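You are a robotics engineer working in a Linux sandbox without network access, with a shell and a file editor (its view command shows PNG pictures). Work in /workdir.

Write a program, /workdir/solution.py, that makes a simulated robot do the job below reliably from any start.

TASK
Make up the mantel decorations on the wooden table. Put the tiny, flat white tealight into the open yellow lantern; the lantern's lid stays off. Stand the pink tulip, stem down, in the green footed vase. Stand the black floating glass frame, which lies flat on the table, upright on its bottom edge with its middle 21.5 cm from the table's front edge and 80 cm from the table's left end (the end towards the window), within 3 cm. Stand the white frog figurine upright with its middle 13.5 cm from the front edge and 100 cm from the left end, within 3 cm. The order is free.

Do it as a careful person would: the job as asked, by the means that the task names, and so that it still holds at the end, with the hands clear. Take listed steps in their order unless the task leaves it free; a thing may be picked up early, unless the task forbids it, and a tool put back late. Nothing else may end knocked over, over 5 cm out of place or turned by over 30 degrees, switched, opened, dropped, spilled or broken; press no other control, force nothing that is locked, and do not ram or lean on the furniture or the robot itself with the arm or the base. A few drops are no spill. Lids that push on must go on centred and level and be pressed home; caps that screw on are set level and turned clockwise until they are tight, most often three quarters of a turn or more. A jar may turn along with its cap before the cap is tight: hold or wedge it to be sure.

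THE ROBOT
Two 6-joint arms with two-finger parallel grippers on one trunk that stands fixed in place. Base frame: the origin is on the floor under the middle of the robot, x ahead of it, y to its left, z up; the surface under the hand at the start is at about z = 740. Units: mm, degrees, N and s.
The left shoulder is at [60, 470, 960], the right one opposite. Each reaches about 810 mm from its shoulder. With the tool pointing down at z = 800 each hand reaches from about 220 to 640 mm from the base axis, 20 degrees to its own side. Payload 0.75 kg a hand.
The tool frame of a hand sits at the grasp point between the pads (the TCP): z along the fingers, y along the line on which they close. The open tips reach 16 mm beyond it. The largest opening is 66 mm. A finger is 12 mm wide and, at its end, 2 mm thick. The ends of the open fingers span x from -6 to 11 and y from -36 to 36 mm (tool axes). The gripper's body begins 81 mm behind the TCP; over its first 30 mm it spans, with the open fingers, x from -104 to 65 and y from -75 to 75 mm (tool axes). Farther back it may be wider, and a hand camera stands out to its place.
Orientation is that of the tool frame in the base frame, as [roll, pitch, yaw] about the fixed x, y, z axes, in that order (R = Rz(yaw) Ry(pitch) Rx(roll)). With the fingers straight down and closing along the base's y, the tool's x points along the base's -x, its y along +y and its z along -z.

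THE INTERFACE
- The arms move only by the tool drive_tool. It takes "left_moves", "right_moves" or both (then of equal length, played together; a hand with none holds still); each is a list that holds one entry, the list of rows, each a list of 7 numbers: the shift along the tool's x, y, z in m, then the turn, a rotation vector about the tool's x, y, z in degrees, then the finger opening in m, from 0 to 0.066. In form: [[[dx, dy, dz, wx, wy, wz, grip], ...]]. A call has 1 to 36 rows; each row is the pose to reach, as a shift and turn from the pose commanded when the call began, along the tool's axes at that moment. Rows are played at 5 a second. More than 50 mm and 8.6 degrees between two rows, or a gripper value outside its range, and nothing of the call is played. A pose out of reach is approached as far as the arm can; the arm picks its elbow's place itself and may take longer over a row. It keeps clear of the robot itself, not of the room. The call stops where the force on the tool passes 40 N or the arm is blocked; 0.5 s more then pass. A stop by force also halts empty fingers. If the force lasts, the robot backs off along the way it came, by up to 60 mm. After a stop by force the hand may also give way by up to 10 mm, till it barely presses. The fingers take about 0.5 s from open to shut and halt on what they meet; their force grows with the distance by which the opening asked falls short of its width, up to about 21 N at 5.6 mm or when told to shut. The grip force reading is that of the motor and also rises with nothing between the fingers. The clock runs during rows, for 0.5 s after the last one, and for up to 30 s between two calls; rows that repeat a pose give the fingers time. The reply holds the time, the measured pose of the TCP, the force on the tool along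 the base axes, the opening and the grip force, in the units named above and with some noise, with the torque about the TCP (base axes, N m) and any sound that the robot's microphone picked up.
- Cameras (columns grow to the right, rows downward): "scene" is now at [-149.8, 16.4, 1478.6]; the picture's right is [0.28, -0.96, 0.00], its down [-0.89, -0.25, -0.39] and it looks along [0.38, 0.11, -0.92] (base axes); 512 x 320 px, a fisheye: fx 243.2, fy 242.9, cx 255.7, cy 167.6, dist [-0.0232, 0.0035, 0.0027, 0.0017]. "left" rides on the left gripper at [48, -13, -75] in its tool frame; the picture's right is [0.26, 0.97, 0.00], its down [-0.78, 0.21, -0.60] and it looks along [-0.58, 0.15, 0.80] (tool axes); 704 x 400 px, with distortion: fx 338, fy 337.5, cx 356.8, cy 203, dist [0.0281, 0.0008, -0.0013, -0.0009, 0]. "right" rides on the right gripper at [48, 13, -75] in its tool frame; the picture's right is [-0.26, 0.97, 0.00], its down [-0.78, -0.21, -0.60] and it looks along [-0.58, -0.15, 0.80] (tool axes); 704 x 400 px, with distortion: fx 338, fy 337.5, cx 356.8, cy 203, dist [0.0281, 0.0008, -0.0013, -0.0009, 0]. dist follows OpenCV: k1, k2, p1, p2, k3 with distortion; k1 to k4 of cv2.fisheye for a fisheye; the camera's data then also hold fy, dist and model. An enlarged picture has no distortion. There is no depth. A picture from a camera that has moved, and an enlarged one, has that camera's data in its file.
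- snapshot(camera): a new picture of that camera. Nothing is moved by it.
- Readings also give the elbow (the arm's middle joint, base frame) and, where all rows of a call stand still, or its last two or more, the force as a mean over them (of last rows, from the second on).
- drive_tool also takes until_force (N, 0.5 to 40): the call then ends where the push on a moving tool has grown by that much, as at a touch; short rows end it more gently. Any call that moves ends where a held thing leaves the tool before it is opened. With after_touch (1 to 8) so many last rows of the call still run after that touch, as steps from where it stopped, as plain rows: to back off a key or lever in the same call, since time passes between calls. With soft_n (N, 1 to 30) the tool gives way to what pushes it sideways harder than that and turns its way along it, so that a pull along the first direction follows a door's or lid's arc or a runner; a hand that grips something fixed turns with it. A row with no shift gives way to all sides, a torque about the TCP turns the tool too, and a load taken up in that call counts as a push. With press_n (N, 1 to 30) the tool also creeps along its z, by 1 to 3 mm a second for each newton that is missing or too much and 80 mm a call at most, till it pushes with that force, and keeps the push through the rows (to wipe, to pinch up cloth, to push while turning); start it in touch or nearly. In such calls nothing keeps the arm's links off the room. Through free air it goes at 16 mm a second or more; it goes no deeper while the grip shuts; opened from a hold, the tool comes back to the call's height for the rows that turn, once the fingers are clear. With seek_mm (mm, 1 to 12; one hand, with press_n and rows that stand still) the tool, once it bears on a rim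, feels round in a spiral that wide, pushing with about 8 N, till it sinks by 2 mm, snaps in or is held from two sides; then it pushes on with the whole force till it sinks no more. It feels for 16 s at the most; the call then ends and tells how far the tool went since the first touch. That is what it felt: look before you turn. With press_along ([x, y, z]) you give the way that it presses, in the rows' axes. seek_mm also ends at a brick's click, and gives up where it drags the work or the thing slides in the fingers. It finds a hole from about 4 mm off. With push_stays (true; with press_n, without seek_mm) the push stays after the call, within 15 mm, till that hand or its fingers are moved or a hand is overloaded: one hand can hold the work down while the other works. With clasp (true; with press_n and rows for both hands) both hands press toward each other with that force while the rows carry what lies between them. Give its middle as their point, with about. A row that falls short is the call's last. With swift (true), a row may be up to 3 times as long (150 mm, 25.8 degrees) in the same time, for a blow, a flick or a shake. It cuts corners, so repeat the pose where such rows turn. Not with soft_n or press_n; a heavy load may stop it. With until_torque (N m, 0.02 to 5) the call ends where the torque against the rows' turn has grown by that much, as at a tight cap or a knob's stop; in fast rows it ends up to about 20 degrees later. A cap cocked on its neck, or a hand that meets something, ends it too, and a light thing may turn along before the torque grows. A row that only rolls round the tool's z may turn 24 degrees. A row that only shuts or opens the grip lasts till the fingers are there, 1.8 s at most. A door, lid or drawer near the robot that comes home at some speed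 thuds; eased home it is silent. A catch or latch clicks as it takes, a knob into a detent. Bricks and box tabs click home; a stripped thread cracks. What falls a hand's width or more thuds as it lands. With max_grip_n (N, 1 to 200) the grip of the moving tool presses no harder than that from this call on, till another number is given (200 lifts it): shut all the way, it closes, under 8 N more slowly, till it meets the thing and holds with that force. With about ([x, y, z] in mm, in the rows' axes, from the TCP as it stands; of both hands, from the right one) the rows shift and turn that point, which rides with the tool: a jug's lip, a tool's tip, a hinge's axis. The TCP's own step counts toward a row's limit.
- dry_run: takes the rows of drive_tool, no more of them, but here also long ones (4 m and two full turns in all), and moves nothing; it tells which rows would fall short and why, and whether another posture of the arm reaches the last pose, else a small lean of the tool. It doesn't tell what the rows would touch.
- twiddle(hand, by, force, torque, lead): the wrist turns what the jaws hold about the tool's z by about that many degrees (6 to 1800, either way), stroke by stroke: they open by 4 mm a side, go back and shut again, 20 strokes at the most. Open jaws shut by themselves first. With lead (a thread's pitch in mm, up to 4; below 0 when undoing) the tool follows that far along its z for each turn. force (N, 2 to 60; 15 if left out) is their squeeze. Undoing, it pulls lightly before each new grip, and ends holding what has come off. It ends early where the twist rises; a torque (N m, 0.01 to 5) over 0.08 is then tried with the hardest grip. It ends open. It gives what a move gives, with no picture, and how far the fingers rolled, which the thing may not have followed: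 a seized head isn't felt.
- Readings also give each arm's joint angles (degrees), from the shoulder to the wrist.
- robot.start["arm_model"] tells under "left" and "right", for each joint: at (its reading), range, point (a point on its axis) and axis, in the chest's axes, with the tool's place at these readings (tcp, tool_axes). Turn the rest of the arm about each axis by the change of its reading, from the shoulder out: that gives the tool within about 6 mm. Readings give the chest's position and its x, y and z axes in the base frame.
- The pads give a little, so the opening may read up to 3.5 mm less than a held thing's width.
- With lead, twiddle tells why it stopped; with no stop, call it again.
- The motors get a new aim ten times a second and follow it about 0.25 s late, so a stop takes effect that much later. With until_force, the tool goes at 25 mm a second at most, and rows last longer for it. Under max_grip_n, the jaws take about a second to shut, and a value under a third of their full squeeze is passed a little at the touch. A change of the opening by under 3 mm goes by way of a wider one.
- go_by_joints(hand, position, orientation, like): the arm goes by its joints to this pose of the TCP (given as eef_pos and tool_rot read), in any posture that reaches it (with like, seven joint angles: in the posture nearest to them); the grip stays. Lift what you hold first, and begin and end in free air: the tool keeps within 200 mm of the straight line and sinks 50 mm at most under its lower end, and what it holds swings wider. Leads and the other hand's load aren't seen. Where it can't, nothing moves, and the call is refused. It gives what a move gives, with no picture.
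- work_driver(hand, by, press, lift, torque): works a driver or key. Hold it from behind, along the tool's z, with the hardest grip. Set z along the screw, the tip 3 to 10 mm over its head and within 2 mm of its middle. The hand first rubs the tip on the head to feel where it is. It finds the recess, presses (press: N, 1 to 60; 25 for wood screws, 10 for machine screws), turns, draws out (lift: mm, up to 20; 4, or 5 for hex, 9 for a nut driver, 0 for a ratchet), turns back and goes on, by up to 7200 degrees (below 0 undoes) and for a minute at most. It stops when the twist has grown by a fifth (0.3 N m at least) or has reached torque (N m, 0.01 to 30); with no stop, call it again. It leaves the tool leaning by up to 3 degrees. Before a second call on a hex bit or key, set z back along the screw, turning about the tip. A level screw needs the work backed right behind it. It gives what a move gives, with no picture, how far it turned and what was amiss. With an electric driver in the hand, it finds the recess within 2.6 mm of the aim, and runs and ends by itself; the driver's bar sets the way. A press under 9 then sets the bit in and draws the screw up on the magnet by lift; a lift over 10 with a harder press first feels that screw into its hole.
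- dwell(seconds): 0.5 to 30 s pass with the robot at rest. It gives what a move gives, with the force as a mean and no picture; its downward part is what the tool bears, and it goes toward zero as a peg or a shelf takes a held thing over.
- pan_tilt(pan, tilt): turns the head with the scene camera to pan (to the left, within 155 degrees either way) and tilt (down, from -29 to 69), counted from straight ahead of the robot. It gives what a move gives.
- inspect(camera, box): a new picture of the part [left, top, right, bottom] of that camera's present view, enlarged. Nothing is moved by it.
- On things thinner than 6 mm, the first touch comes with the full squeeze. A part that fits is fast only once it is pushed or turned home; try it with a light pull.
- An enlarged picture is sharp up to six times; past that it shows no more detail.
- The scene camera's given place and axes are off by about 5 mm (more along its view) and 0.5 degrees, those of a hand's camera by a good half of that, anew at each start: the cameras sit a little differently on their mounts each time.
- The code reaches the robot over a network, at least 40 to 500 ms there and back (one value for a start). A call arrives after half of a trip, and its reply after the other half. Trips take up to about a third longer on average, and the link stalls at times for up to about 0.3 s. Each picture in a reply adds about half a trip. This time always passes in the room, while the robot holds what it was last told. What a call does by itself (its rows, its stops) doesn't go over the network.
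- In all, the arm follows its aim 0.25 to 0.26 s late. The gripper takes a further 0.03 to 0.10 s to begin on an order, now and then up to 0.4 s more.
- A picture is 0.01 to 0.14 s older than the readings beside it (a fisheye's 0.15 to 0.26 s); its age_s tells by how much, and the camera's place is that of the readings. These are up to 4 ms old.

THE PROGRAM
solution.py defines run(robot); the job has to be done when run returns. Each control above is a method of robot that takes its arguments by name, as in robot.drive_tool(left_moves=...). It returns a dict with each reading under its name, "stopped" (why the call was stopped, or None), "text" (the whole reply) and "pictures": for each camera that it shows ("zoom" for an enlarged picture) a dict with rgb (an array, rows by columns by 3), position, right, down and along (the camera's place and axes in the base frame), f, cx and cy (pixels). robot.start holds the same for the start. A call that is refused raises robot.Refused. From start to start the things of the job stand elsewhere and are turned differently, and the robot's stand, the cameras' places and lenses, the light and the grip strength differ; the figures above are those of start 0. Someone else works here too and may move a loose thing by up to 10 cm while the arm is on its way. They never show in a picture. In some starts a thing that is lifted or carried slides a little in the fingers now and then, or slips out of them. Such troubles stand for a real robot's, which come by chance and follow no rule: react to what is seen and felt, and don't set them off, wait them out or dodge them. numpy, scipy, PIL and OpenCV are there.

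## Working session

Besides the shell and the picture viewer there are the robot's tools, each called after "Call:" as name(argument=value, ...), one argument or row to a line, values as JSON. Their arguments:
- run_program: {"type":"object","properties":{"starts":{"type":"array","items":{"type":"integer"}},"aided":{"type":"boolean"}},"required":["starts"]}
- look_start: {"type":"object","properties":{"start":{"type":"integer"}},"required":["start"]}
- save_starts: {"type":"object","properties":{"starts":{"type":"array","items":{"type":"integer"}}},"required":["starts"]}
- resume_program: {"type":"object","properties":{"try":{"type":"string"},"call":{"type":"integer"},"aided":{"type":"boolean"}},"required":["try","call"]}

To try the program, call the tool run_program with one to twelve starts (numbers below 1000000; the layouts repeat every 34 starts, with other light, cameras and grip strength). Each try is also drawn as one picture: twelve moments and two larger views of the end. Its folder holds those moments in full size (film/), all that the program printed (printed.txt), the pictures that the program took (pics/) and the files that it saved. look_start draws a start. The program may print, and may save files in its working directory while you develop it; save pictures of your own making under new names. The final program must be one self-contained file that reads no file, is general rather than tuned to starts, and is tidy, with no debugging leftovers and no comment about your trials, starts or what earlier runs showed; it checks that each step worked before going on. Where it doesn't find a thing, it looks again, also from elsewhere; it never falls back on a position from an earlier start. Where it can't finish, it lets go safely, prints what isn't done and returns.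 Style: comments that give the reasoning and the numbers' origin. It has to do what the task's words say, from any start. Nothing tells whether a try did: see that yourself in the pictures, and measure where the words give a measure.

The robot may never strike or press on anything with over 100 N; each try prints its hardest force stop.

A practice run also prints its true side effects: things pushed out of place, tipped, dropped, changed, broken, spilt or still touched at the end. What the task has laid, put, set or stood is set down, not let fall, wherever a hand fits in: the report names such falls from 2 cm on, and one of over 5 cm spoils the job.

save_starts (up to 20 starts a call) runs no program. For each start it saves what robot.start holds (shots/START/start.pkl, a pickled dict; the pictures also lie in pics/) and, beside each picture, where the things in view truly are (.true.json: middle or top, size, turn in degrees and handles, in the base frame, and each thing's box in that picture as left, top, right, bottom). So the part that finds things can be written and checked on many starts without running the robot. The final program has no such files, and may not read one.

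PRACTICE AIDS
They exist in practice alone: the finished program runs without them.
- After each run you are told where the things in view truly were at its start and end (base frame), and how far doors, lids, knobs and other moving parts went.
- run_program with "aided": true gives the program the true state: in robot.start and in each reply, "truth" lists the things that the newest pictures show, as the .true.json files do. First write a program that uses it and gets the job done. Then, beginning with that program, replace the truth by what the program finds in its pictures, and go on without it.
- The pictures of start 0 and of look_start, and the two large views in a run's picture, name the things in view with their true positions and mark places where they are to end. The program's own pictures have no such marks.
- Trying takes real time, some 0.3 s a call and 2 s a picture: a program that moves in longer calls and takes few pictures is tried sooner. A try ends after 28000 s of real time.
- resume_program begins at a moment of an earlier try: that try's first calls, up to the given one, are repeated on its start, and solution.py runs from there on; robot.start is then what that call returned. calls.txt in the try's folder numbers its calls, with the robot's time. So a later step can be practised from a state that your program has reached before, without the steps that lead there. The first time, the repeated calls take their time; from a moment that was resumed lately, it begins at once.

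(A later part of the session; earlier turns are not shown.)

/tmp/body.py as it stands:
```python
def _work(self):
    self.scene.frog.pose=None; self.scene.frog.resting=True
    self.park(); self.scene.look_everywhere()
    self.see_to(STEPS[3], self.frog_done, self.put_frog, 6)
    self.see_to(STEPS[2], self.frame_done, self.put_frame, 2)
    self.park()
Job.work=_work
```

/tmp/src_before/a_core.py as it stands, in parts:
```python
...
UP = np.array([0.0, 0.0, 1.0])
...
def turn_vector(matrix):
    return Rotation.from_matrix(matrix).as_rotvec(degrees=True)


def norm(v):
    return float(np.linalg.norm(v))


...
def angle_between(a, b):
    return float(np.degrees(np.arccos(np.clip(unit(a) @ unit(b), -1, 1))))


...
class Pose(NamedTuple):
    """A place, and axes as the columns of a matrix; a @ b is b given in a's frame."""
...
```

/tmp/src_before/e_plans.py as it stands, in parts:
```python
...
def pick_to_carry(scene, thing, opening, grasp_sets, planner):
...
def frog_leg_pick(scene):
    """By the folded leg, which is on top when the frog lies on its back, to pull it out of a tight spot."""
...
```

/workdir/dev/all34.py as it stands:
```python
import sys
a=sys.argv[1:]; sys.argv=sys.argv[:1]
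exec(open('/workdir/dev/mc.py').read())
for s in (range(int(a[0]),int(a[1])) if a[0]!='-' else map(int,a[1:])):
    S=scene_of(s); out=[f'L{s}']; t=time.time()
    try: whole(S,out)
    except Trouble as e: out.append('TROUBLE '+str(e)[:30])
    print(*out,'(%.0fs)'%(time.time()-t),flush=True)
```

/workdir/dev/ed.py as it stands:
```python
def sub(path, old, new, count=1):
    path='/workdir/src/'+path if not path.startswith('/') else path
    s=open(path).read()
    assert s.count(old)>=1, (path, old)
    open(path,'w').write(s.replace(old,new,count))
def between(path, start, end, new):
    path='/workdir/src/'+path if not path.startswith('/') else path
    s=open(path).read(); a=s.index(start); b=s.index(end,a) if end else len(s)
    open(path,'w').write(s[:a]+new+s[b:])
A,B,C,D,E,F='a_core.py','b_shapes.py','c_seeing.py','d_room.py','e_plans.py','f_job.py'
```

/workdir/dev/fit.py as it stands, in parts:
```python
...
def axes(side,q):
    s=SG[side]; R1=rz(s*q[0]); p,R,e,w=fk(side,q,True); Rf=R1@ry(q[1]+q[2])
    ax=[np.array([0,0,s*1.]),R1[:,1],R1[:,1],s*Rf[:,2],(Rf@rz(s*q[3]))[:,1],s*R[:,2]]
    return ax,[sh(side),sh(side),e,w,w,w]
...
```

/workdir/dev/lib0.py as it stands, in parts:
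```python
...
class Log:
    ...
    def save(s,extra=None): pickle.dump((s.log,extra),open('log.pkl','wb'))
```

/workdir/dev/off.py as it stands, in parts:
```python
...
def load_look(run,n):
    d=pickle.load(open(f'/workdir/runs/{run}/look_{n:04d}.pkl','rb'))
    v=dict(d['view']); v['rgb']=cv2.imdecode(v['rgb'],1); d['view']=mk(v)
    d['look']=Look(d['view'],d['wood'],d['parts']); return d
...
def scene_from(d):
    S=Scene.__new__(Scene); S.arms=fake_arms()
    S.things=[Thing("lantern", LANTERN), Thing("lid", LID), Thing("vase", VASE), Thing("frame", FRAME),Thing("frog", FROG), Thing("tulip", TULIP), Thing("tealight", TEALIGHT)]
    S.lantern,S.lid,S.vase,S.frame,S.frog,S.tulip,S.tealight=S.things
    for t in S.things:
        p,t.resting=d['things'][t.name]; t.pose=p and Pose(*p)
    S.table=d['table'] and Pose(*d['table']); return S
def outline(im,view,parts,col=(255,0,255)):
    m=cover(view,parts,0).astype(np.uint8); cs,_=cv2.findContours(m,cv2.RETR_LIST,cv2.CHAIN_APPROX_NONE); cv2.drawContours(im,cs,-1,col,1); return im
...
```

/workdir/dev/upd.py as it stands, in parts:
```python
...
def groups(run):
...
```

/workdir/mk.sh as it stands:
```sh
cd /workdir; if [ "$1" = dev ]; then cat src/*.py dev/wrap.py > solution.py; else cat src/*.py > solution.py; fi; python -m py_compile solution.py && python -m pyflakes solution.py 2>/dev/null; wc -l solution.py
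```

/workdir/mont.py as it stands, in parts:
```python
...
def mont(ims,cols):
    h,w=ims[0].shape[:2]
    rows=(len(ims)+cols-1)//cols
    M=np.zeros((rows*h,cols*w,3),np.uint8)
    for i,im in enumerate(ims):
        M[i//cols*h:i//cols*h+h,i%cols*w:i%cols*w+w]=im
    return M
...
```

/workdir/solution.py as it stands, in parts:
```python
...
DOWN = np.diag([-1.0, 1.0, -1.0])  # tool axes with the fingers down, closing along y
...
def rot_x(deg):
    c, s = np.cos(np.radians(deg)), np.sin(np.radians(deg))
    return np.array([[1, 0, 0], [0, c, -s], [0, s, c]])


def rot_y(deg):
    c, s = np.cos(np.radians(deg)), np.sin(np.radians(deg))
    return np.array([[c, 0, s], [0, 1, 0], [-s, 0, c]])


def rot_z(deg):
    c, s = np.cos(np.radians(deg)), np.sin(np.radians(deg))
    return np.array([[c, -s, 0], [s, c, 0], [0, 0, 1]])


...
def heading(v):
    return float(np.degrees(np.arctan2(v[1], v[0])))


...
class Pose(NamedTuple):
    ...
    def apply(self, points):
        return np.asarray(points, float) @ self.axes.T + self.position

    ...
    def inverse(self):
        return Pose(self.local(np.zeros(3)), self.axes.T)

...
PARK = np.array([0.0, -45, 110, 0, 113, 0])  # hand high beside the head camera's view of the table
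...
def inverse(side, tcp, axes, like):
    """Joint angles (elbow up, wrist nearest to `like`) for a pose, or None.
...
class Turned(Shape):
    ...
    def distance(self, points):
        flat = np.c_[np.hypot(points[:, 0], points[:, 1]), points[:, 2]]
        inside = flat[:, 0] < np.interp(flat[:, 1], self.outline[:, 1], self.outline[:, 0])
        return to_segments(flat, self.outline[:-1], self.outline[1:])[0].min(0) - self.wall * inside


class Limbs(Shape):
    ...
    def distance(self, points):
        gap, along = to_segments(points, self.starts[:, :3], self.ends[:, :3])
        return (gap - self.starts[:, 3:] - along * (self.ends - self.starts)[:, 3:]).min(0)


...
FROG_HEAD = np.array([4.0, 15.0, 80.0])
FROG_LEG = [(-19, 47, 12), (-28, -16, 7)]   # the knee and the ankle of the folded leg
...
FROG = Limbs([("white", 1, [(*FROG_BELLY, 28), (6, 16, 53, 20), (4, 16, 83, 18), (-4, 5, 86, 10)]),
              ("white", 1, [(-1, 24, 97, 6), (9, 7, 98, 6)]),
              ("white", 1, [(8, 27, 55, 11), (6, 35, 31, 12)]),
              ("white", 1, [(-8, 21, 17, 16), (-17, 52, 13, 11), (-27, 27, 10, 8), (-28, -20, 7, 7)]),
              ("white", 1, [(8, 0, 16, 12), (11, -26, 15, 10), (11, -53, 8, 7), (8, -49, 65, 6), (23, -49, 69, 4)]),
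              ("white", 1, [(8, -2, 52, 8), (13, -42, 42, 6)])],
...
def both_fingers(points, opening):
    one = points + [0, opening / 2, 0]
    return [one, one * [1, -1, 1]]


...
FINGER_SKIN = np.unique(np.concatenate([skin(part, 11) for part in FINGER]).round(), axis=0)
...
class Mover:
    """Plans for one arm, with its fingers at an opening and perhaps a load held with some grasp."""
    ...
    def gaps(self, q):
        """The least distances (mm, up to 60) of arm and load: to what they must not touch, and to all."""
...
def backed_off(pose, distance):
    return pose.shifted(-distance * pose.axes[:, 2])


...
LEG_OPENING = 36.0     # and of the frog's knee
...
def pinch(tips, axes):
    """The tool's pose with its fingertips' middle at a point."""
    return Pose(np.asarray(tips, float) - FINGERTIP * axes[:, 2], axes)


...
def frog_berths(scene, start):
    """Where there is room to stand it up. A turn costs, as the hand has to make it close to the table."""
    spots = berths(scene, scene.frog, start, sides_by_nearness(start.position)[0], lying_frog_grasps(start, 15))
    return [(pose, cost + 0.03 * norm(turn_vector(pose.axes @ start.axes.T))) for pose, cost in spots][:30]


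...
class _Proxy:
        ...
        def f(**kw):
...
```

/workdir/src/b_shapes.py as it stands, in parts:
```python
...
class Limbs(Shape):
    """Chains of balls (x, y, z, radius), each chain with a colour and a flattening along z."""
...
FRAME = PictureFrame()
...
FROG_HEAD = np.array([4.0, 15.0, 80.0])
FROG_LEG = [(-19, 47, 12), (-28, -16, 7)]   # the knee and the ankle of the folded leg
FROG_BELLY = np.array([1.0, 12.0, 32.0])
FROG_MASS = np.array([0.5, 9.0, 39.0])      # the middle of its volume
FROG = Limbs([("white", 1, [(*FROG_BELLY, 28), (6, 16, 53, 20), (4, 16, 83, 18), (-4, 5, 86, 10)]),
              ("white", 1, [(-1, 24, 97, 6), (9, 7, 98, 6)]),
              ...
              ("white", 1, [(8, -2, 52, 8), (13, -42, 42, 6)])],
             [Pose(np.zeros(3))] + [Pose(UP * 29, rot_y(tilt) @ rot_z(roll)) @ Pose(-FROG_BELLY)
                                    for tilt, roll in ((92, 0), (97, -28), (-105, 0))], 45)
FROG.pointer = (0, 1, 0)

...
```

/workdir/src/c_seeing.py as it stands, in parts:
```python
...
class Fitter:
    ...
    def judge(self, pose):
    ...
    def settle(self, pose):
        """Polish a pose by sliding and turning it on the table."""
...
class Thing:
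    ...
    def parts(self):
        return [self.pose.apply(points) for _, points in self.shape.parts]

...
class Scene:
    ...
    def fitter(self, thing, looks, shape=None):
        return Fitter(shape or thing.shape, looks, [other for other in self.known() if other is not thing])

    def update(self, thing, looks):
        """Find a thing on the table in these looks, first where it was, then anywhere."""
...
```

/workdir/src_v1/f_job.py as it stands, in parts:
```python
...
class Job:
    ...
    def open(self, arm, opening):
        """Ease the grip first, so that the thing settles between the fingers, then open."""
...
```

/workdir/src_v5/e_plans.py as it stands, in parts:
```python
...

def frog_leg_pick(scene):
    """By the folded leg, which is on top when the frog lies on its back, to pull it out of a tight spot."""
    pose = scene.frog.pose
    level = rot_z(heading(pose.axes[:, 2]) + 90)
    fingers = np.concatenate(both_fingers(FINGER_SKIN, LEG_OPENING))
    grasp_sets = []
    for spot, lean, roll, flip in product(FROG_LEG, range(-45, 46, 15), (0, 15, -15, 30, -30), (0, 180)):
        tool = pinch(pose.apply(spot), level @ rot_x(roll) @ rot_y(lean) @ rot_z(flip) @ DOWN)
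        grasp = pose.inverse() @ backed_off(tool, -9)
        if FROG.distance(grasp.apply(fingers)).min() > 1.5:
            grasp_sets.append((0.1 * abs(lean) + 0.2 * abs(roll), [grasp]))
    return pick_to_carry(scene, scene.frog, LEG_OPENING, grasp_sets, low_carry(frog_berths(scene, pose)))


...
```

```bash
cd /workdir && cp solution_043.py solution.py; cut -c1-200 runs/059_start243/log.txt | head -20; cat > /tmp/v.py <<'E'
exec(open('/workdir/dev/off.py').read())
from types import SimpleNamespace as NS
n=sorted(int(f[-8:-4]) for f in glob.glob('/workdir/runs/059_start243/look_*'))[-1]
d=load_look('059_start243',n); S=scene_from(d); S.eyes=NS(whole=d['view'])
pose=S.frog.pose; print(pose.axes[2]*100,'head',pose.apply(FROG_HEAD),'leg',pose.apply(FROG_LEG),'other',pose.apply([(11,-26,15),(11,-53,8),(8,-49,40)]))
print('berths',len(frog_berths(S,pose)))
level = rot_z(heading(pose.axes[:, 2]) + 90)
fingers = np.concatenate(both_fingers(FINGER_SKIN, LEG_OPENING))
for spot in FROG_LEG+[(11,-53,8),(11,-40,11)]:
  for yaw in (0,45,90,135):
    ok=[]
    for lean, roll, flip in product(range(-45, 46, 15), (0, 15, -15, 30, -30), (0, 180)):
        tool = pinch(pose.apply(spot), rot_z(yaw)@level @ rot_x(roll) @ rot_y(lean) @ rot_z(flip) @ DOWN)
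        grasp = pose.inverse() @ backed_off(tool, -9)
        if FROG.distance(grasp.apply(fingers)).min() > 1.5:
            q=inverse('right',*pose@grasp,PARK)
            ok.append(-1 if q is None else Mover(S,'right',LEG_OPENING,[S.frog]).gaps(q)[0])
    print(spot,yaw,len(ok),np.sum(np.array(ok)>8))
E
python /tmp/v.py
```

```text
  480 #3  table [205.6 794.4] -0.00 true None
  480 #13     upd frog seen err [-2.5  1.2] moved 0 yaw -114
  480 #14  frog_done  -> False (8s)
  480 #15   take TROUBLE no hand has room to take the frog to its place
  480 #16   take TROUBLE no hand has room to take the frog to its place
  480 #16  put_frog TROUBLE no hand has room to take the frog to its place
  480 #26  recover  -> None (15s)
  480 #27  frog_done  -> False (3s)
  480 #28   take TROUBLE no hand has room to take the frog to its place
  480 #29   take TROUBLE no hand has room to take the frog to its place
  480 #29  put_frog TROUBLE no hand has room to take the frog to its place
  480 #39  recover  -> None (14s)
  480 #40  frog_done  -> False (3s)
  480 #41   take TROUBLE no hand has room to take the frog to its place
  480 #42   take TROUBLE no hand has room to take the frog to its place
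  480 #42  put_frog TROUBLE no hand has room to take the frog to its place
  480 #52  recover  -> None (15s)
  480 #53  frog_done  -> False (4s)
  480 #54   take TROUBLE no hand has room to take the frog to its place
  480 #55   take TROUBLE no hand has room to take the frog to its place
[ 44.7 -78.8 -42.4] head [393.7 -92.4 760.9] leg [[334.5 -41.1 754.2]
 [371.6 -20.7 801.9]] other [[368.9 -55.3 823.9]
 [380.  -46.9 848.1]
 [401.6 -62.9 830. ]]
berths 30
(-19, 47, 12) 0 0 0
(-19, 47, 12) 45 2 0
(-19, 47, 12) 90 0 0
(-19, 47, 12) 135 0 0
(-28, -16, 7) 0 16 0
(-28, -16, 7) 45 24 0
(-28, -16, 7) 90 6 0
(-28, -16, 7) 135 12 1
(11, -53, 8) 0 6 5
(11, -53, 8) 45 10 0
(11, -53, 8) 90 42 0
(11, -53, 8) 135 42 10
(11, -40, 11) 0 0 0
(11, -40, 11) 45 0 0
(11, -40, 11) 90 34 0
(11, -40, 11) 135 50 12
```

```bash
cd /workdir && python - <<'E'
exec(open('/workdir/dev/ed.py').read())
sub(B,'''FROG_LEG = [(-19, 47, 12), (-28, -16, 7)]   # the knee and the ankle of the folded leg
''','''FROG_LEGS = [(-19, 47, 12), (-28, -16, 7), (11, -50, 9)]   # knee and ankle of the folded leg, and the other knee
''')
sub(B,'''FROG_MASS = np.array([0.5, 9.0, 39.0])      # the''','''FROG_MASS = np.array([0.5, 9.0, 39.0])   # the''')
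between(E,'''def frog_leg_pick(scene):
''','''    return pick_to_carry(scene, scene.frog, LEG_OPENING''','''def frog_leg_pick(scene):
    """By a leg that lies higher than the belly, to pull the frog out of a tight spot."""
    pose = scene.frog.pose
    spots = [spot for spot in pose.apply(FROG_LEGS) if spot[2] > pose.apply(FROG_BELLY)[2]]
    fingers = np.concatenate(both_fingers(FINGER_SKIN, LEG_OPENING))
    grasp_sets = []
    for spot, twist, lean, roll in product(spots, range(0, 360, 45), range(-45, 46, 15), range(-30, 31, 15)):
        tool = pinch(spot, rot_z(heading(pose.axes[:, 2]) + 90 + twist) @ rot_x(roll) @ rot_y(lean) @ DOWN)
        grasp = pose.inverse() @ backed_off(tool, -9)
        if FROG.distance(grasp.apply(fingers)).min() > 1.5:
            grasp_sets.append((0.1 * abs(lean) + 0.2 * abs(roll) + 5 * bool(twist % 180), [grasp]))
''')
E
cat dev/mcfrog.py; cat > /tmp/v.py <<'E'
exec(open('/workdir/dev/off.py').read())
from types import SimpleNamespace as NS
import time
n=sorted(int(f[-8:-4]) for f in glob.glob('/workdir/runs/059_start243/look_*'))[-1]
d=load_look('059_start243',n); S=scene_from(d); S.eyes=NS(whole=d['view'])
t=time.time(); p=frog_leg_pick(S); print(time.time()-t,p.side,p.way.gap,p.merit,p.way.pose.position,angle_between(p.way.pose.axes[:,2],-UP),p.grasp.position)
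E
python /tmp/v.py
```

```text
__name__='x'; import sys; argv=sys.argv[1:]; sys.argv=sys.argv[:1]; exec(open('/workdir/dev/mc.py').read())
def fcase(seed):
    rng=np.random.default_rng(seed); s=int(rng.integers(34)); S=scene_of(s); f=S.frog; p0=f.pose
    S.frame.pose=Pose(S.on_table(*FRAME_PLACE))@FRAME.STANDING; S.tealight.pose=S.lantern.pose; S.tulip.pose=None
    lying=seed%3>0
    for _ in range(500 if not os.environ.get('TOUCH') else 12):
        p=p0.turned(rot_z(rng.uniform(-20,20))).shifted(rot_z(rng.uniform(0,360))@[rng.uniform(50,100),0,0])
        if lying:
            t,r=[(87.5,4.5),(98.5,-8),(96,-31)][rng.integers(3)]
            p=p@Pose(np.array([rng.uniform(50,75),12,29.]),rot_z(rng.normal(0,25))@rot_y(t)@rot_z(r))@Pose(-FROG_BELLY)
        f.pose=p
        if os.environ.get('TOUCH'):
            for _ in range(300):
                if S.room(f.points(),f).min()<=0: break
                f.pose=f.pose.shifted([1,0,0])
            p=f.pose=f.pose.shifted([2,0,0])
            if norm((p.position-p0.position)[:2])<(135 if lying else 100): break
        elif free(S,f): break
    if norm((p.position-p0.position)[:2])>135: return fcase(seed+3000)
    l=S.table.local(p.apply(FROG_HEAD))*[1,-1,1]
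    return S,[f'{seed} L{s} x0 {S.table.position[0]:.0f} head {l[:2].round()} y{p.position[1]:.0f}', 'lying %.0f'%heading(p.axes[:,2]) if lying else 'up']
def fwhole(S,out):
    f=S.frog; tl=lambda p:'g%.0f t%.0f'%(p.way.gap,angle_between(p.way.pose.axes[:,2],-UP))
    if not stands(f.pose) and cramped(S,frog_raising_pick):
        try:
            p=frog_leg_pick(S); Mover(S,p.side,p.opening).route(PARK,p.way.path[-1]); c=low_carry(frog_berths(S,f.pose))(S,p.side,p.grasp,p.way.path[0],f.pose); f.pose=c.goal; out.append(f'LEG {tl(p)} y{p.grasp.position[1]:.0f} m{c.merit:.0f}')
        except NoRoom: out.append('noleg')
    if stands(f.pose):
        p=frog_pick(S); Mover(S,p.side,p.opening).route(PARK,p.way.path[-1]); out.append(f'{tl(p)} m{p.merit:.0f}')
    else:
        p=frog_raising_pick(S); Mover(S,p.side,p.opening).route(PARK,p.way.path[-1]); w=laying(S,f,p.side,p.grasp,WIDE,frog_spots(S))
        c=Mover(S,p.side,42,(),f,p.grasp); o=c.best_out(p.way.path[0]); c.route(o.path[-1],w.path[-1]); out.append(f'raise {tl(p)} {w.gap:.0f}')
if argv:
  for seed in (range(int(argv[0]),int(argv[1])) if argv[0]!='-' else map(int,argv[1:])):
    S,out=fcase(seed); t=time.time()
    try: fwhole(S,out)
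    except Trouble as e: out.append('TROUBLE '+str(e)[:30])
    print(*out,'(%.0fs)'%(time.time()-t),flush=True)
1.1650805473327637 right 18.0 7.82549339252637 [374.  -48.6 850.3] 45.00000000011461 [ 15.5 -50.9   3.7]
```

```bash
cd /workdir && python dev/resume.py 056_start243 297 /tmp/body.py
```

```text
(no output)
```

Call:
resume_program(
  try="055_start243",
  call=274,
  aided=true,
)

```text
start 243: the program ran to its end; ended at 758 s after 196 calls; force stops 0; side effects: none; picture: runs/060_start243/film.png
truly, at the start (base frame, mm): tealight middle [265.0, 432.0, 748.0], turned 107.0 degrees; ceramic lantern middle [317.0, 167.0, 848.0], turned 164.0 degrees; silk tulip middle [366.0, 309.0, 751.0], turned -90.0 degrees; footed vase middle [391.0, 494.0, 828.0], turned -35.0 degrees; floating frame middle [354.0, -130.0, 755.0], turned 90.0 degrees; framing table top [525.0, -100.0, 740.0], turned -90.0 degrees; frog figurine middle [419.0, -322.0, 790.0], turned -90.0 degrees; top rail middle [580.0, -350.0, 957.0], turned 78.0 degrees; glazed beach photo middle [580.0, -350.0, 853.0], turned 78.0 degrees; flameless candle middle [530.0, 320.0, 791.0], turned -90.0 degrees
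truly, at the end (base frame, mm): tealight middle [317.0, 169.0, 753.0], turned 73.0 degrees; ceramic lantern middle [317.0, 167.0, 848.0], turned 164.0 degrees; silk tulip middle [379.0, 511.0, 896.0], turned -128.0 degrees; footed vase middle [391.0, 494.0, 828.0], turned -35.0 degrees; floating frame middle [426.0, -8.0, 854.0], turned 108.0 degrees; frog figurine middle [341.0, -199.0, 790.0], turned -139.0 degrees
truly, parts that move: cream candle key slides from 0 (shut) to 2 (open) mm: -0 at the start, -0 to -0 on the way, -0 at the end; right framing table drawer slides from 0 (shut) to 685 (open) mm: 0 at the start, 0 to 0 on the way, 0 at the end
Putting the frog at its place: the frog has tipped over.
Putting the frog at its place: the right arm was stopped: stopped in row 12 (right hand): the held thing left the tool; the commanded pose is now the measured one.
Not done: putting the tealight into the lantern; the tulip into the vase.
```

```bash
cd /workdir && cp solution_043.py solution.py; cut -c1-220 runs/060_start243/log.txt | grep -v "upd lantern" | head -120
```

```text
  480 #3  table [205.6 794.4] -0.00 true None
  480 #13     upd frog seen err [-2.8  1.3] moved 0 yaw -113
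  480 #14  frog_done  -> False (8s)
  526 #41    come_in frog gap 18 tilt 45 n12 q[67, 32, 98, -63, 43, -75] miss [-0.4  0.8 -0. ] F [ -6.9 -12.8   5.4] -> True (36s)
  528 #42       truth floating frame [421.0, -9.0, 854.0] -> [425.0, -8.0, 854.0] yaw 108.0 tilt 0
  528 #42       truth frog figurine [384.0, -71.0, 780.0] -> [382.0, -73.0, 780.0] yaw 26.0 tilt 121
  528 #42   take  -> right w 16.5 grasp [ 15.6 -52.6   4.2] (50s)
  532 #43      held frog in tool [-49.1   9.   59.4] tilt 128 w 14.3 z 863
  536 #46        truth frog figurine [364.0, -164.0, 785.0] -> [358.0, -162.0, 781.0] yaw 18.0 tilt 116
  541 #49    release [[358.0, -162.0, 781.0], 116] -> None (9s)
  541 #49   set_down  -> None (11s)
  552 #52       upd frog seen err [ 3.6 -1.4] moved 32 yaw -104
  552 #52   take TROUBLE the frog has tipped over
  552 #52  put_frog TROUBLE the frog has tipped over
  552 #62      upd frog seen err [ 4.2 -1.2] moved 1 yaw -104
  552 #62  recover  -> None (16s)
  552 #63      upd frog seen err [ 4.2 -1.3] moved 0 yaw -104
  552 #63  frog_done  -> False (3s)
  552 #64       upd frog seen err [ 4.2 -1.3] moved 0 yaw -104
  564 #68        upd frog seen err [-0.2  2.1] moved 5 yaw -98
  577 #81        upd frog seen err [-3.3  2.1] moved 12 yaw -102
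  577 #83    come_in frog gap 18 tilt 30 n17 q[32, 47, 84, 25, 70, 40] miss [  0.8   3.1 138. ] F [2.6 0.7 5.7] -> False (35s)
  630 #113    come_in frog gap 18 tilt 45 n17 q[29, 53, 76, 32, 85, -144] miss [-0.9  2.4 -0.7] F [11.4  5.8 -1.7] -> True (49s)
  632 #114   take  -> right w 39.0 grasp [ 2.5 15.8 78.5] (106s)
  633 #115      held frog in tool [-27.6  -8.1  -1.4] tilt 116 w 39.0 z 770
  633 #117    held_frog true [[367.0, -164.0, 791.0], 116] -> back -145.1 side -50.4 c [ 366.6 -163.7  789.4] (3s)
  633 #117   look_at_frog  -> 0.9269152375036149 (3s)
  637 #118   STOPPED drive_tool stopped in row 12 (right hand): the held thing left the tool; the commanded pose is now the measured one
  638 #119  put_frog TROUBLE the right arm was stopped: stopped in row 12 (right hand): the held thing left the tool; the commanded pose is now the measured one
  640 #121   release [[425.0, -270.0, 772.0], 90] -> None (1s)
  650 #133      upd frog seen err [-2.3  6. ] moved 133 yaw 16
  650 #133  recover  -> None (26s)
  650 #134      upd frog seen err [-2.6  5.7] moved 1 yaw 5
  650 #134  frog_done  -> False (4s)
  650 #135       upd frog seen err [-3.1  5.7] moved 1 yaw -12
  665 #139        upd frog seen err [-3.2  5.7] moved 0 yaw -7
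  671 #145        upd frog seen err [-4.1  6.7] moved 2 yaw -39
  685 #150    come_in frog gap 18 tilt 45 n6 q[5, 34, 118, 74, 46, -141] miss [-1.3  1.2  0.4] F [-10.5  -3.5   8.1] -> True (30s)
  686 #151       truth frog figurine [425.0, -270.0, 772.0] -> [428.0, -264.0, 772.0] yaw 172.0 tilt 89
  686 #151   take  -> right w 37.0 grasp [ 5.  16.  79.8] (40s)
  688 #152      held frog in tool [-25.7   8.8  17. ] tilt 89 w 36.4 z 775
  688 #154    held_frog true [[424.0, -275.0, 781.0], 89] -> back 88.6 side -0.0 c [ 413.1 -266.4  785.9] (3s)
  688 #154   look_at_frog  -> 2.488904130693424 (3s)
  698 #156      held frog in tool [-21.6  13.9  19.4] tilt 2 w 36.2 z 896
  706 #162   come_in spot gap 18 tilt 47 n6 q[61, 38, 90, -38, 84, -44] miss [-4.6 11.2 11.3] F [0.1 1.9 3.5] -> True (15s)
  706 #164    held_frog true [[346.0, -196.0, 811.0], 2] -> back -13.5 side 6.9 c [ 343.2 -192.3  807. ] (3s)
  706 #164   look_at_frog  -> 12.453878464426833 (3s)
  711 #167       upd frame seen err [-3.6 -2.9] moved 4 yaw 97
  717 #172       upd frame seen err [-7.9 -2.7] moved 4 yaw 100
  721 #175       upd frame seen err [-1.8 -0.5] moved 6 yaw 107
  728 #180   come_in spot gap 18 tilt 39 n9 q[58, 35, 92, -32, 79, -59] miss [-3.  10.4 14.1] F [1.5 3.8 3.9] -> True (31s)
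  728 #182    held_frog true [[340.0, -197.0, 809.0], 11] -> back 9.0 side -8.9 c [ 339.5 -196.8  806.8] (4s)
  728 #182   look_at_frog  -> 15.016417504867592 (4s)
  737 #186       grip 0/1 frog [340.0, -200.0, 791.0] 2 -> [340.0, -200.0, 790.0] 0 z 817.7
  740 #187       held frog in tool [-22.1  14.3  15.3] tilt 3 w 36.9 z 817
  742 #189        truth frog figurine [343.0, -200.0, 790.0] -> [341.0, -199.0, 790.0] yaw -139.0 tilt 0
  742 #189        grip 42/200 frog [343.0, -200.0, 790.0] 3 -> [341.0, -199.0, 790.0] 0 z 817.0
  745 #191        grip 66/200 frog [341.0, -199.0, 790.0] 0 -> [341.0, -199.0, 790.0] 0 z 817.1
  747 #192    release [[341.0, -199.0, 790.0], 0] -> None (9s)
  747 #192   stand_frog  -> None (29s)
  747 #192  put_frog  -> None (151s)
  757 #195      upd frog seen err [-0.9  1. ] moved 10 yaw -49
  757 #195  frog_done  -> True (12s)
  757 #196  frame_done  -> True (2s)
  757 #196  real 449
```

View /workdir/runs/060_start243/film.png

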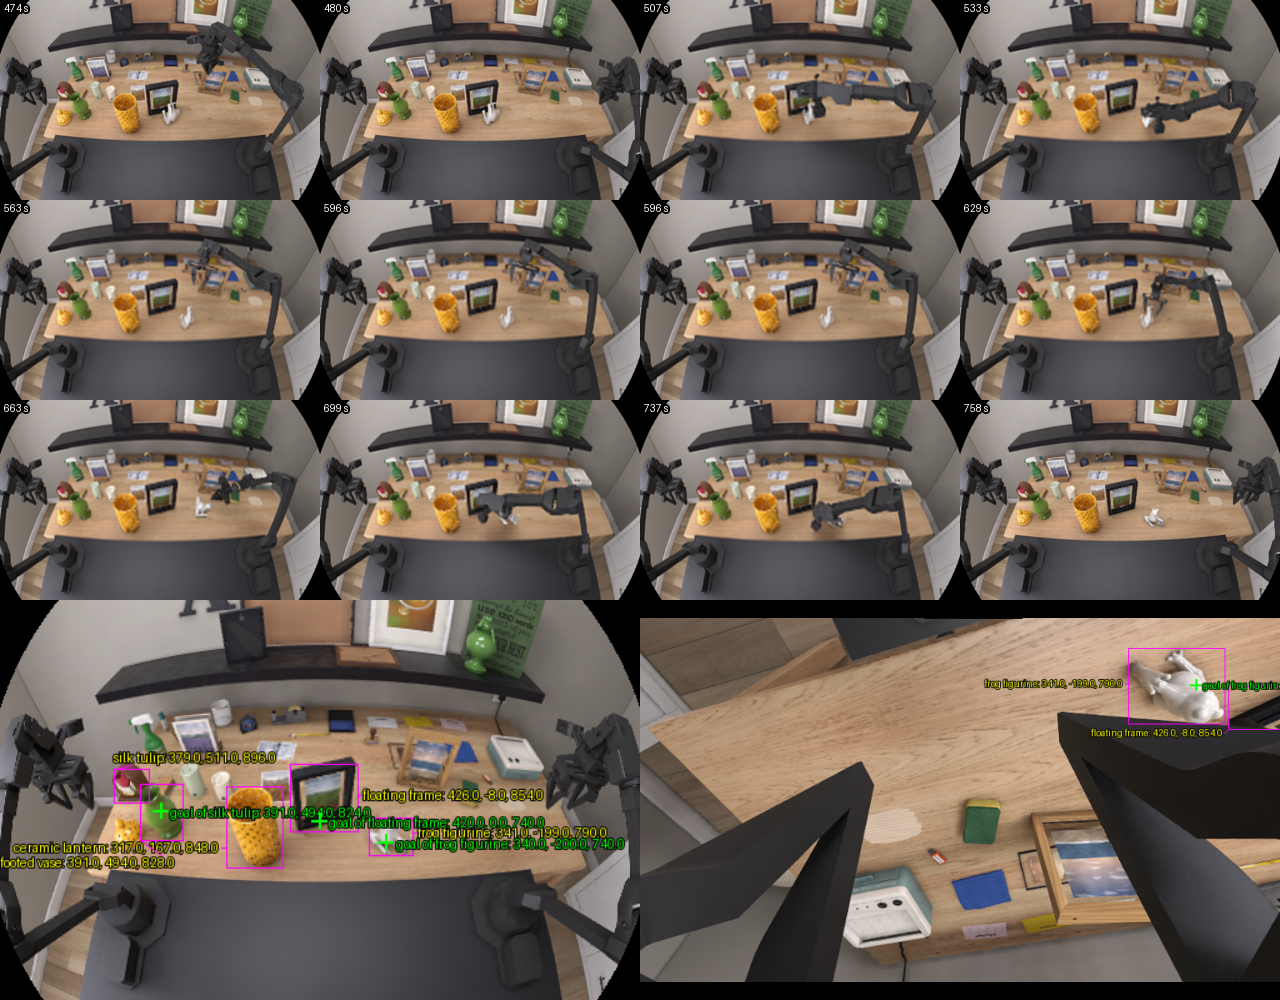

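```bash
cd /workdir && python - <<'E'
exec(open('/workdir/dev/ed.py').read())
sub(B,'''             [Pose(np.zeros(3))] + [Pose(UP * 29, rot_y(tilt) @ rot_z(roll)) @ Pose(-FROG_BELLY)
                                    for tilt, roll in ((92, 0), (97, -28), (-105, 0))], 45)
''','''             [Pose(np.zeros(3))] + [Pose(UP * height, rot_y(tilt) @ rot_z(roll)) @ Pose(-FROG_BELLY)
                                    for tilt, roll, height in FROG_LYING], 45)
''')
sub(B,'''FROG = Limbs([("white"''','''# Its tilt, its roll and the belly's height as it lies on its back (two ways), its face and its side.
FROG_LYING = [(92, 0, 29), (97, -28, 29), (-105, 0, 29), (-115, 60, 41)]
FROG = Limbs([("white"''')
E
cat > /tmp/v.py <<'E'
__name__='x'
exec(open('/workdir/dev/upd.py').read())
r=FROG.rests[-1]; print(r.axes[2]*100, r.apply(FROG.points)[:,2].min())
ims=[]; true=None
for ds in groups('060_start243'):
    if not 157<=ds[0]['n']<=180: continue
    S=scene_from(ds[0]); true=true or S.frame.pose
    looks=[d['look'] for d in ds]; F=S.fitter(S.frame,looks)
    m=F.settle(true)
    print(ds[0]['n'],[d['cam'] for d in ds],'true',np.round(F.judge(true)[1:],2).tolist(),'settled',np.round(m[1:],2).tolist(),m.pose.position-true.position,heading(m.pose.axes[:,0])-heading(true.axes[:,0]))
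    if len(ds)>1: continue
    for d,(view,maps) in zip(ds,F.sources):
        im=d['view'].rgb.copy(); outline(im,view,Thing('',FRAME,true).parts()[:5]); outline(im,view,Thing('',FRAME,m.pose).parts()[:5],(0,255,0)); outline(im,view,d['parts'],(0,255,255))
        ims.append(im); ims.append(np.uint8(np.dstack([maps['black']]*3)*127+127))
save('v1',cv2.resize(mont(ims,4),None,fx=0.8,fy=0.8,interpolation=cv2.INTER_AREA))
E
python /tmp/v.py
```

```text
[ 45.3 -78.5 -42.3] -2.8770015557435897
157 ['scene'] true [8676.94, 0.58, 0.89, 0.01] settled [8810.61, 0.54, 0.9, 0.01] [-0.7 -1.9  0. ] -0.43220981848250517
159 ['scene'] true [10233.03, 0.68, 0.89, 0.03] settled [10303.18, 0.69, 0.89, 0.03] [-0.1 -0.8  0. ] -0.5736399170680357
163 ['right', 'scene'] true [4712.69, 0.19, 0.94, 0.04] settled [4813.33, 0.2, 0.96, 0.04] [1.3 2.1 0. ] -1.913649837325849
167 ['scene'] true [2622.46, 0.34, 0.77, 0.06] settled [2881.09, 0.34, 0.82, 0.08] [ 1.8 -2.6  0. ] -3.4470504441992205
172 ['scene'] true [5271.28, 0.48, 0.83, 0.1] settled [5514.73, 0.47, 0.86, 0.1] [-0.8 -2.3  0. ] -0.935421659580939
175 ['scene'] true [10372.95, 0.7, 0.88, 0.09] settled [10523.43, 0.7, 0.89, 0.09] [-0.  -1.6  0. ] -1.1046763349367552
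```

View /workdir/pics/v1.png

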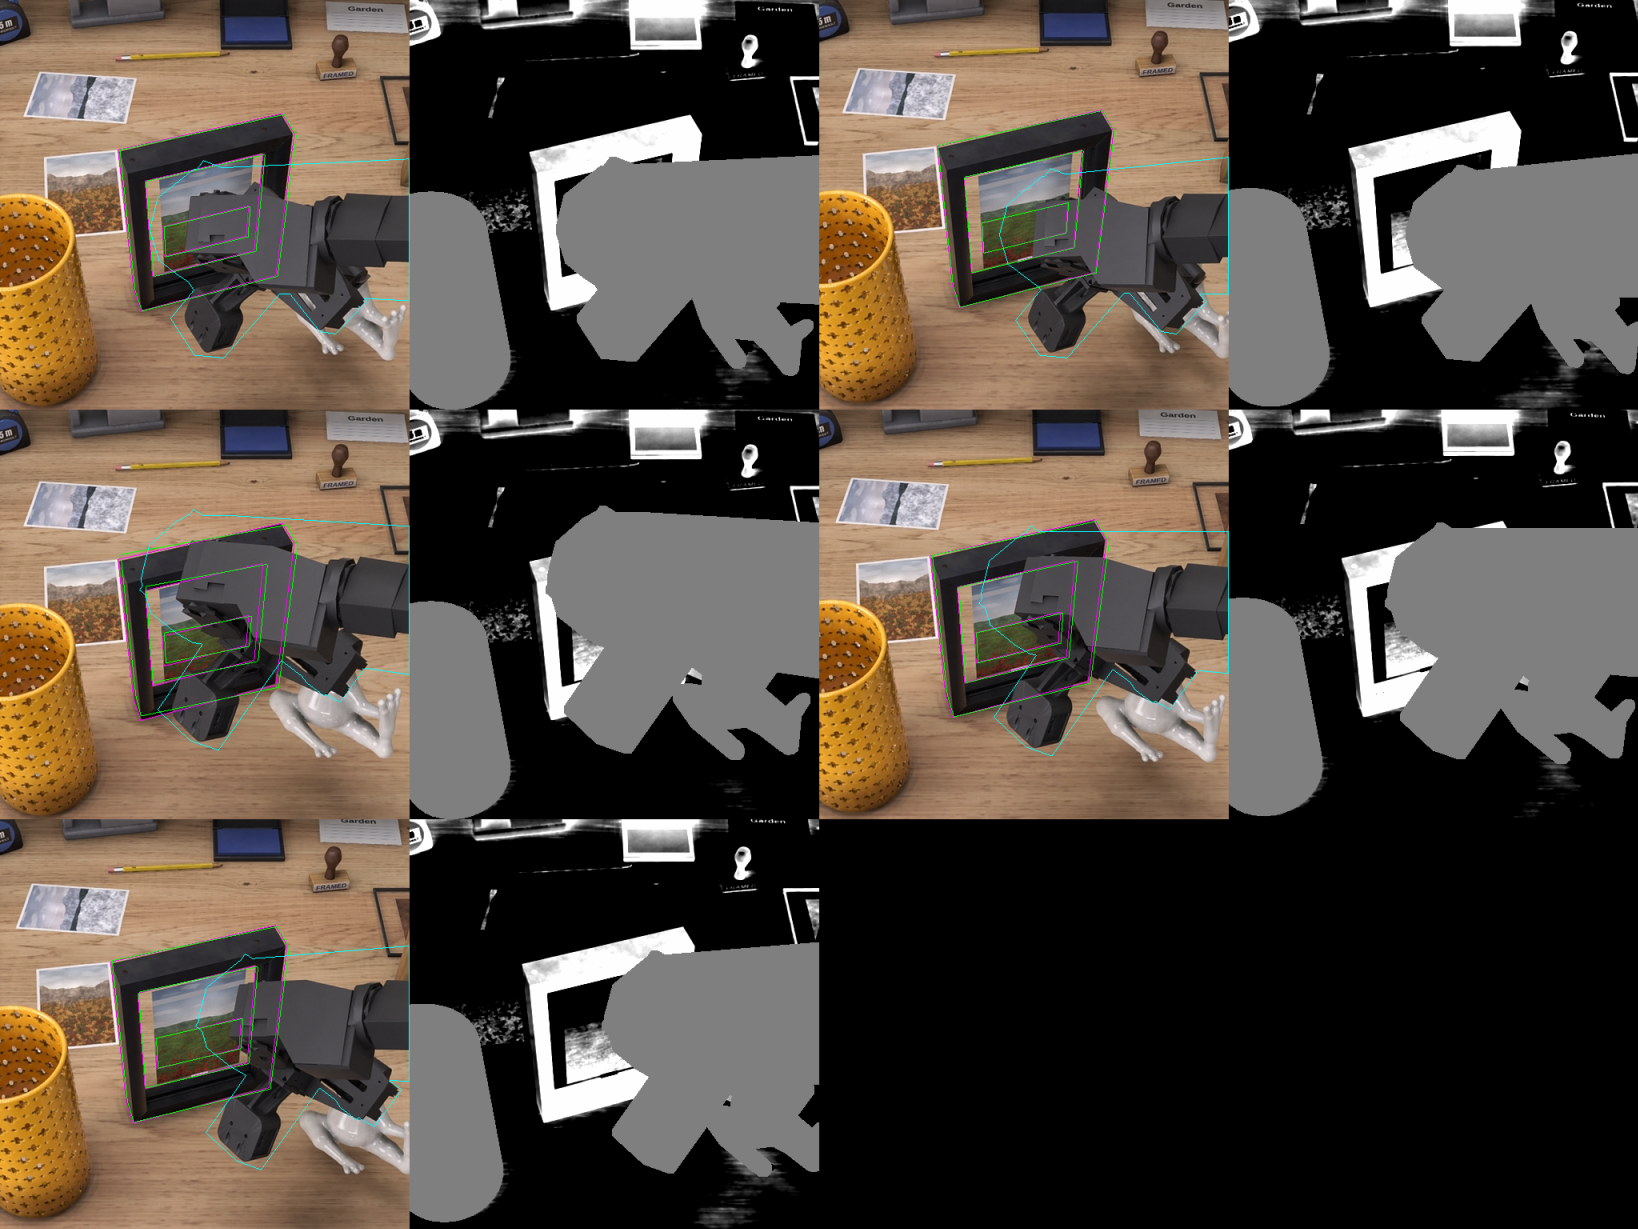

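```bash
cd /workdir && cat > dev/first.py <<'E'
# finds everything afresh in the first mosaic of many runs, and compares with what that run found
__name__='x'
exec(open('/workdir/dev/upd.py').read())
for run in sys.argv[1:]:
    run=os.path.basename(run); first=None
    for ds in groups(run):
        if first: break
        if ds[-1]['view'].rgb.shape[1]>1500: first=ds[-1]
    if not first or first['things']['lantern'][0] is not None: continue
    S=scene_from(first); old=scene_from(ds[0]); out=[]
    for th,o in zip(S.things,old.things):
        S.update(th,[first['look']])
        if (th.pose is None)!=(o.pose is None): out.append(f'{th.name} now {th.pose is not None} was {o.pose is not None}')
        elif th.pose is not None and (norm(th.pose.position-o.pose.position)>2.5 or th.name in('frog','frame') and norm(turn_vector(th.pose.axes@o.pose.axes.T))>5): out.append(f'{th.name} moved {th.pose.position-o.pose.position} {turn_vector(th.pose.axes@o.pose.axes.T)}')
    print(run,*out,flush=True)
E
(OMP_NUM_THREADS=1 python dev/first.py runs/03[5789]_* runs/040_* runs/044_* > /tmp/u1.txt 2>&1 &); OMP_NUM_THREADS=1 timeout 560 python dev/all34.py 0 34 > /tmp/u2.txt 2>&1; cat /tmp/u1.txt | tr '\n' ';'; echo; grep -c . /tmp/u2.txt; grep TROUBLE /tmp/u2.txt; tail -3 /tmp/u2.txt
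```

```text
035_start119;035_start120;035_start122;035_start123;035_start124;035_start125;035_start126;035_start127;037_start122;037_start129;037_start130;037_start131;037_start132;037_start133;
34
L31 teal 15 tulip 13 sway17/32 n3 frame 18/14 t0 frog 18/14 t0 (4s)
L32 teal 18 tulip stem7 18 frame 18/16 t0 frog 18/13 t0 (7s)
L33 teal 15 tulip 13 sway17/32 n3 frame 18/16 t0 frog 18/13 t0 (8s)
```

```bash
cd /workdir && TOUCH=1 OMP_NUM_THREADS=1 timeout 500 python dev/mcfrog.py 0 45 2>&1 | cut -c1-160; cat /tmp/u1.txt | tr '\n' ';'
```

```text
0 L28 x0 255 head [ 340. 1066.] y-280 up g13 t45 m3 (0s)
1 L16 x0 255 head [ 329. 1150.] y-407 lying -6 LEG g18 t15 y48 m1 raise g18 t30 18 (2s)
2 L28 x0 255 head [ 393. 1121.] y-363 lying 21 LEG g10 t41 y51 m-1 raise g18 t30 18 (4s)
3003 L32 x0 205 head [ 241. 1264.] y-530 up g18 t0 m20 (0s)
4 L24 x0 205 head [ 350. 1163.] y-324 lying 0 LEG g18 t33 y47 m-0 raise g18 t15 18 (3s)
5 L22 x0 255 head [ 339. 1099.] y-330 lying 15 LEG g18 t0 y43 m0 raise g18 t30 18 (2s)
6 L15 x0 305 head [ 237. 1288.] y-553 up g18 t0 m20 (0s)
7 L32 x0 205 head [ 296. 1279.] y-531 lying -9 LEG g18 t0 y46 m1 raise g18 t30 18 (2s)
8 L24 x0 205 head [ 330. 1120.] y-279 lying -4 LEG g17 t0 y46 m2 raise g18 t30 18 (2s)
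9 L14 x0 255 head [ 249. 1214.] y-479 up g11 t0 m14 (0s)
3010 L33 x0 255 head [ 277. 1289.] y-470 lying -22 LEG g18 t0 y43 m3 raise g18 t15 18 (2s)
11 L4 x0 305 head [ 248. 1285.] y-482 lying -13 raise g16 t0 18 (0s)
9012 L3 x0 205 head [ 317. 1144.] y-409 up g9 t30 m-4 (0s)
13 L30 x0 205 head [ 251. 1273.] y-565 lying 24 LEG g18 t0 y43 m2 raise g18 t30 15 (2s)
14 L5 x0 205 head [ 314. 1184.] y-428 lying 26 LEG g18 t0 y43 m0 raise g18 t30 15 (2s)
6015 L1 x0 205 head [ 253. 1250.] y-465 up g10 t0 m13 (0s)
16 L18 x0 205 head [ 266. 1260.] y-471 lying -3 LEG g18 t0 y48 m2 raise g18 t30 18 (2s)
3017 L7 x0 305 head [ 303. 1125.] y-437 lying 41 LEG g18 t0 y46 m1 raise g18 t15 18 (2s)
3018 L19 x0 205 head [ 285. 1213.] y-478 up g18 t30 m10 (0s)
19 L20 x0 205 head [ 246. 1292.] y-458 lying -33 raise g9 t15 18 (1s)
20 L30 x0 205 head [ 316. 1204.] y-450 lying -14 LEG g18 t0 y-15 m0 raise g18 t30 18 (2s)
3021 L19 x0 205 head [ 285. 1208.] y-471 up g18 t30 m8 (0s)
3022 L30 x0 205 head [ 308. 1247.] y-471 lying -27 LEG g18 t0 y-20 m1 raise g18 t15 18 (2s)
23 L1 x0 205 head [ 316. 1227.] y-377 lying -47 LEG g17 t15 y-19 m1 raise g18 t30 15 (3s)
3024 L4 x0 305 head [ 247. 1281.] y-496 up g18 t0 m23 (0s)
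25 L17 x0 255 head [ 314. 1200.] y-486 lying 16 LEG g18 t0 y48 m1 raise g18 t30 18 (3s)
3026 L7 x0 305 head [ 248. 1286.] y-532 lying -11 raise g10 t15 18 (1s)
3027 L12 x0 255 head [ 300. 1130.] y-295 up g14 t30 m9 (0s)
28 L22 x0 255 head [ 304. 1125.] y-382 lying 39 LEG g18 t0 y43 m2 raise g18 t30 18 (3s)
3029 L12 x0 255 head [ 343. 1079.] y-241 lying -2 LEG g18 t15 y46 m1 raise g18 t15 18 (3s)
30 L3 x0 205 head [ 320. 1117.] y-381 up g16 t45 m4 (0s)
31 L18 x0 205 head [ 261. 1263.] y-478 lying 1 LEG g18 t0 y46 m1 raise g18 t30 18 (3s)
3032 L19 x0 205 head [ 375. 1085.] y-368 lying 15 LEG g16 t30 y50 m-0 raise g18 t30 18 (3s)
6033 L3 x0 205 head [ 315. 1195.] y-460 up g11 t45 m-2 (0s)
34 L2 x0 305 head [ 254. 1231.] y-480 lying 27 LEG g18 t0 y46 m14 raise g18 t15 18 (3s)
35 L3 x0 205 head [ 429. 1202.] y-464 lying -2 noleg TROUBLE no hand has room to take the f (1s)
30036 L28 x0 255 head [ 302. 1135.] y-351 up g18 t30 m10 (0s)
37 L5 x0 205 head [ 394. 1051.] y-287 lying 20 LEG g18 t21 y45 m0 raise g18 t30 15 (2s)
38 L8 x0 305 head [ 316. 1187.] y-467 lying 12 LEG g18 t0 y46 m1 raise g18 t30 18 (2s)
3039 L17 x0 255 head [ 236. 1229.] y-494 up g18 t0 m21 (0s)
40 L19 x0 205 head [ 371. 1186.] y-422 lying -18 LEG g18 t30 y-55 m-1 raise g18 t30 15 (7s)
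41 L22 x0 255 head [ 314. 1131.] y-382 lying 30 LEG g18 t0 y46 m0 raise g18 t45 18 (4s)
42 L3 x0 205 head [ 298. 1226.] y-491 up g18 t45 m6 (0s)
43 L17 x0 255 head [ 320. 1186.] y-458 lying 6 LEG g18 t15 y48 m0 raise g18 t45 18 (4s)
44 L22 x0 255 head [ 339. 1064.] y-286 lying 5 LEG g18 t0 y48 m1 raise g18 t30 18 (4s)
035_start119;035_start120;035_start122;035_start123;035_start124;035_start125;035_start126;035_start127;037_start122;037_start129;037_start130;037_start131;037_start132;037_start133;037_start135;037_start136;037_start148;037_start150;038_start201;038_start202;038_start203;038_start204;038_start205;038_start206;038_start207;038_start208;038_start209;038_start210;038_start211;038_start212;039_start202;039_start206;
```

```bash
cd /workdir && sleep 150; tail -18 /tmp/u1.txt | tr '\n' ';'; sh mk.sh && awk 'length>120' solution.py; cp solution.py solution_061.py; cp -r src src_v6; md5sum solution.py
```

```text
039_start206;039_start213;040_start214;040_start215;040_start216;040_start217;040_start218;040_start219;040_start220;040_start221;040_start222;040_start223;040_start224;040_start225;044_start227;044_start228;044_start233;044_start235;2311 solution.py
cb926df5647c86309157dd51dd8059a7  solution.py
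```

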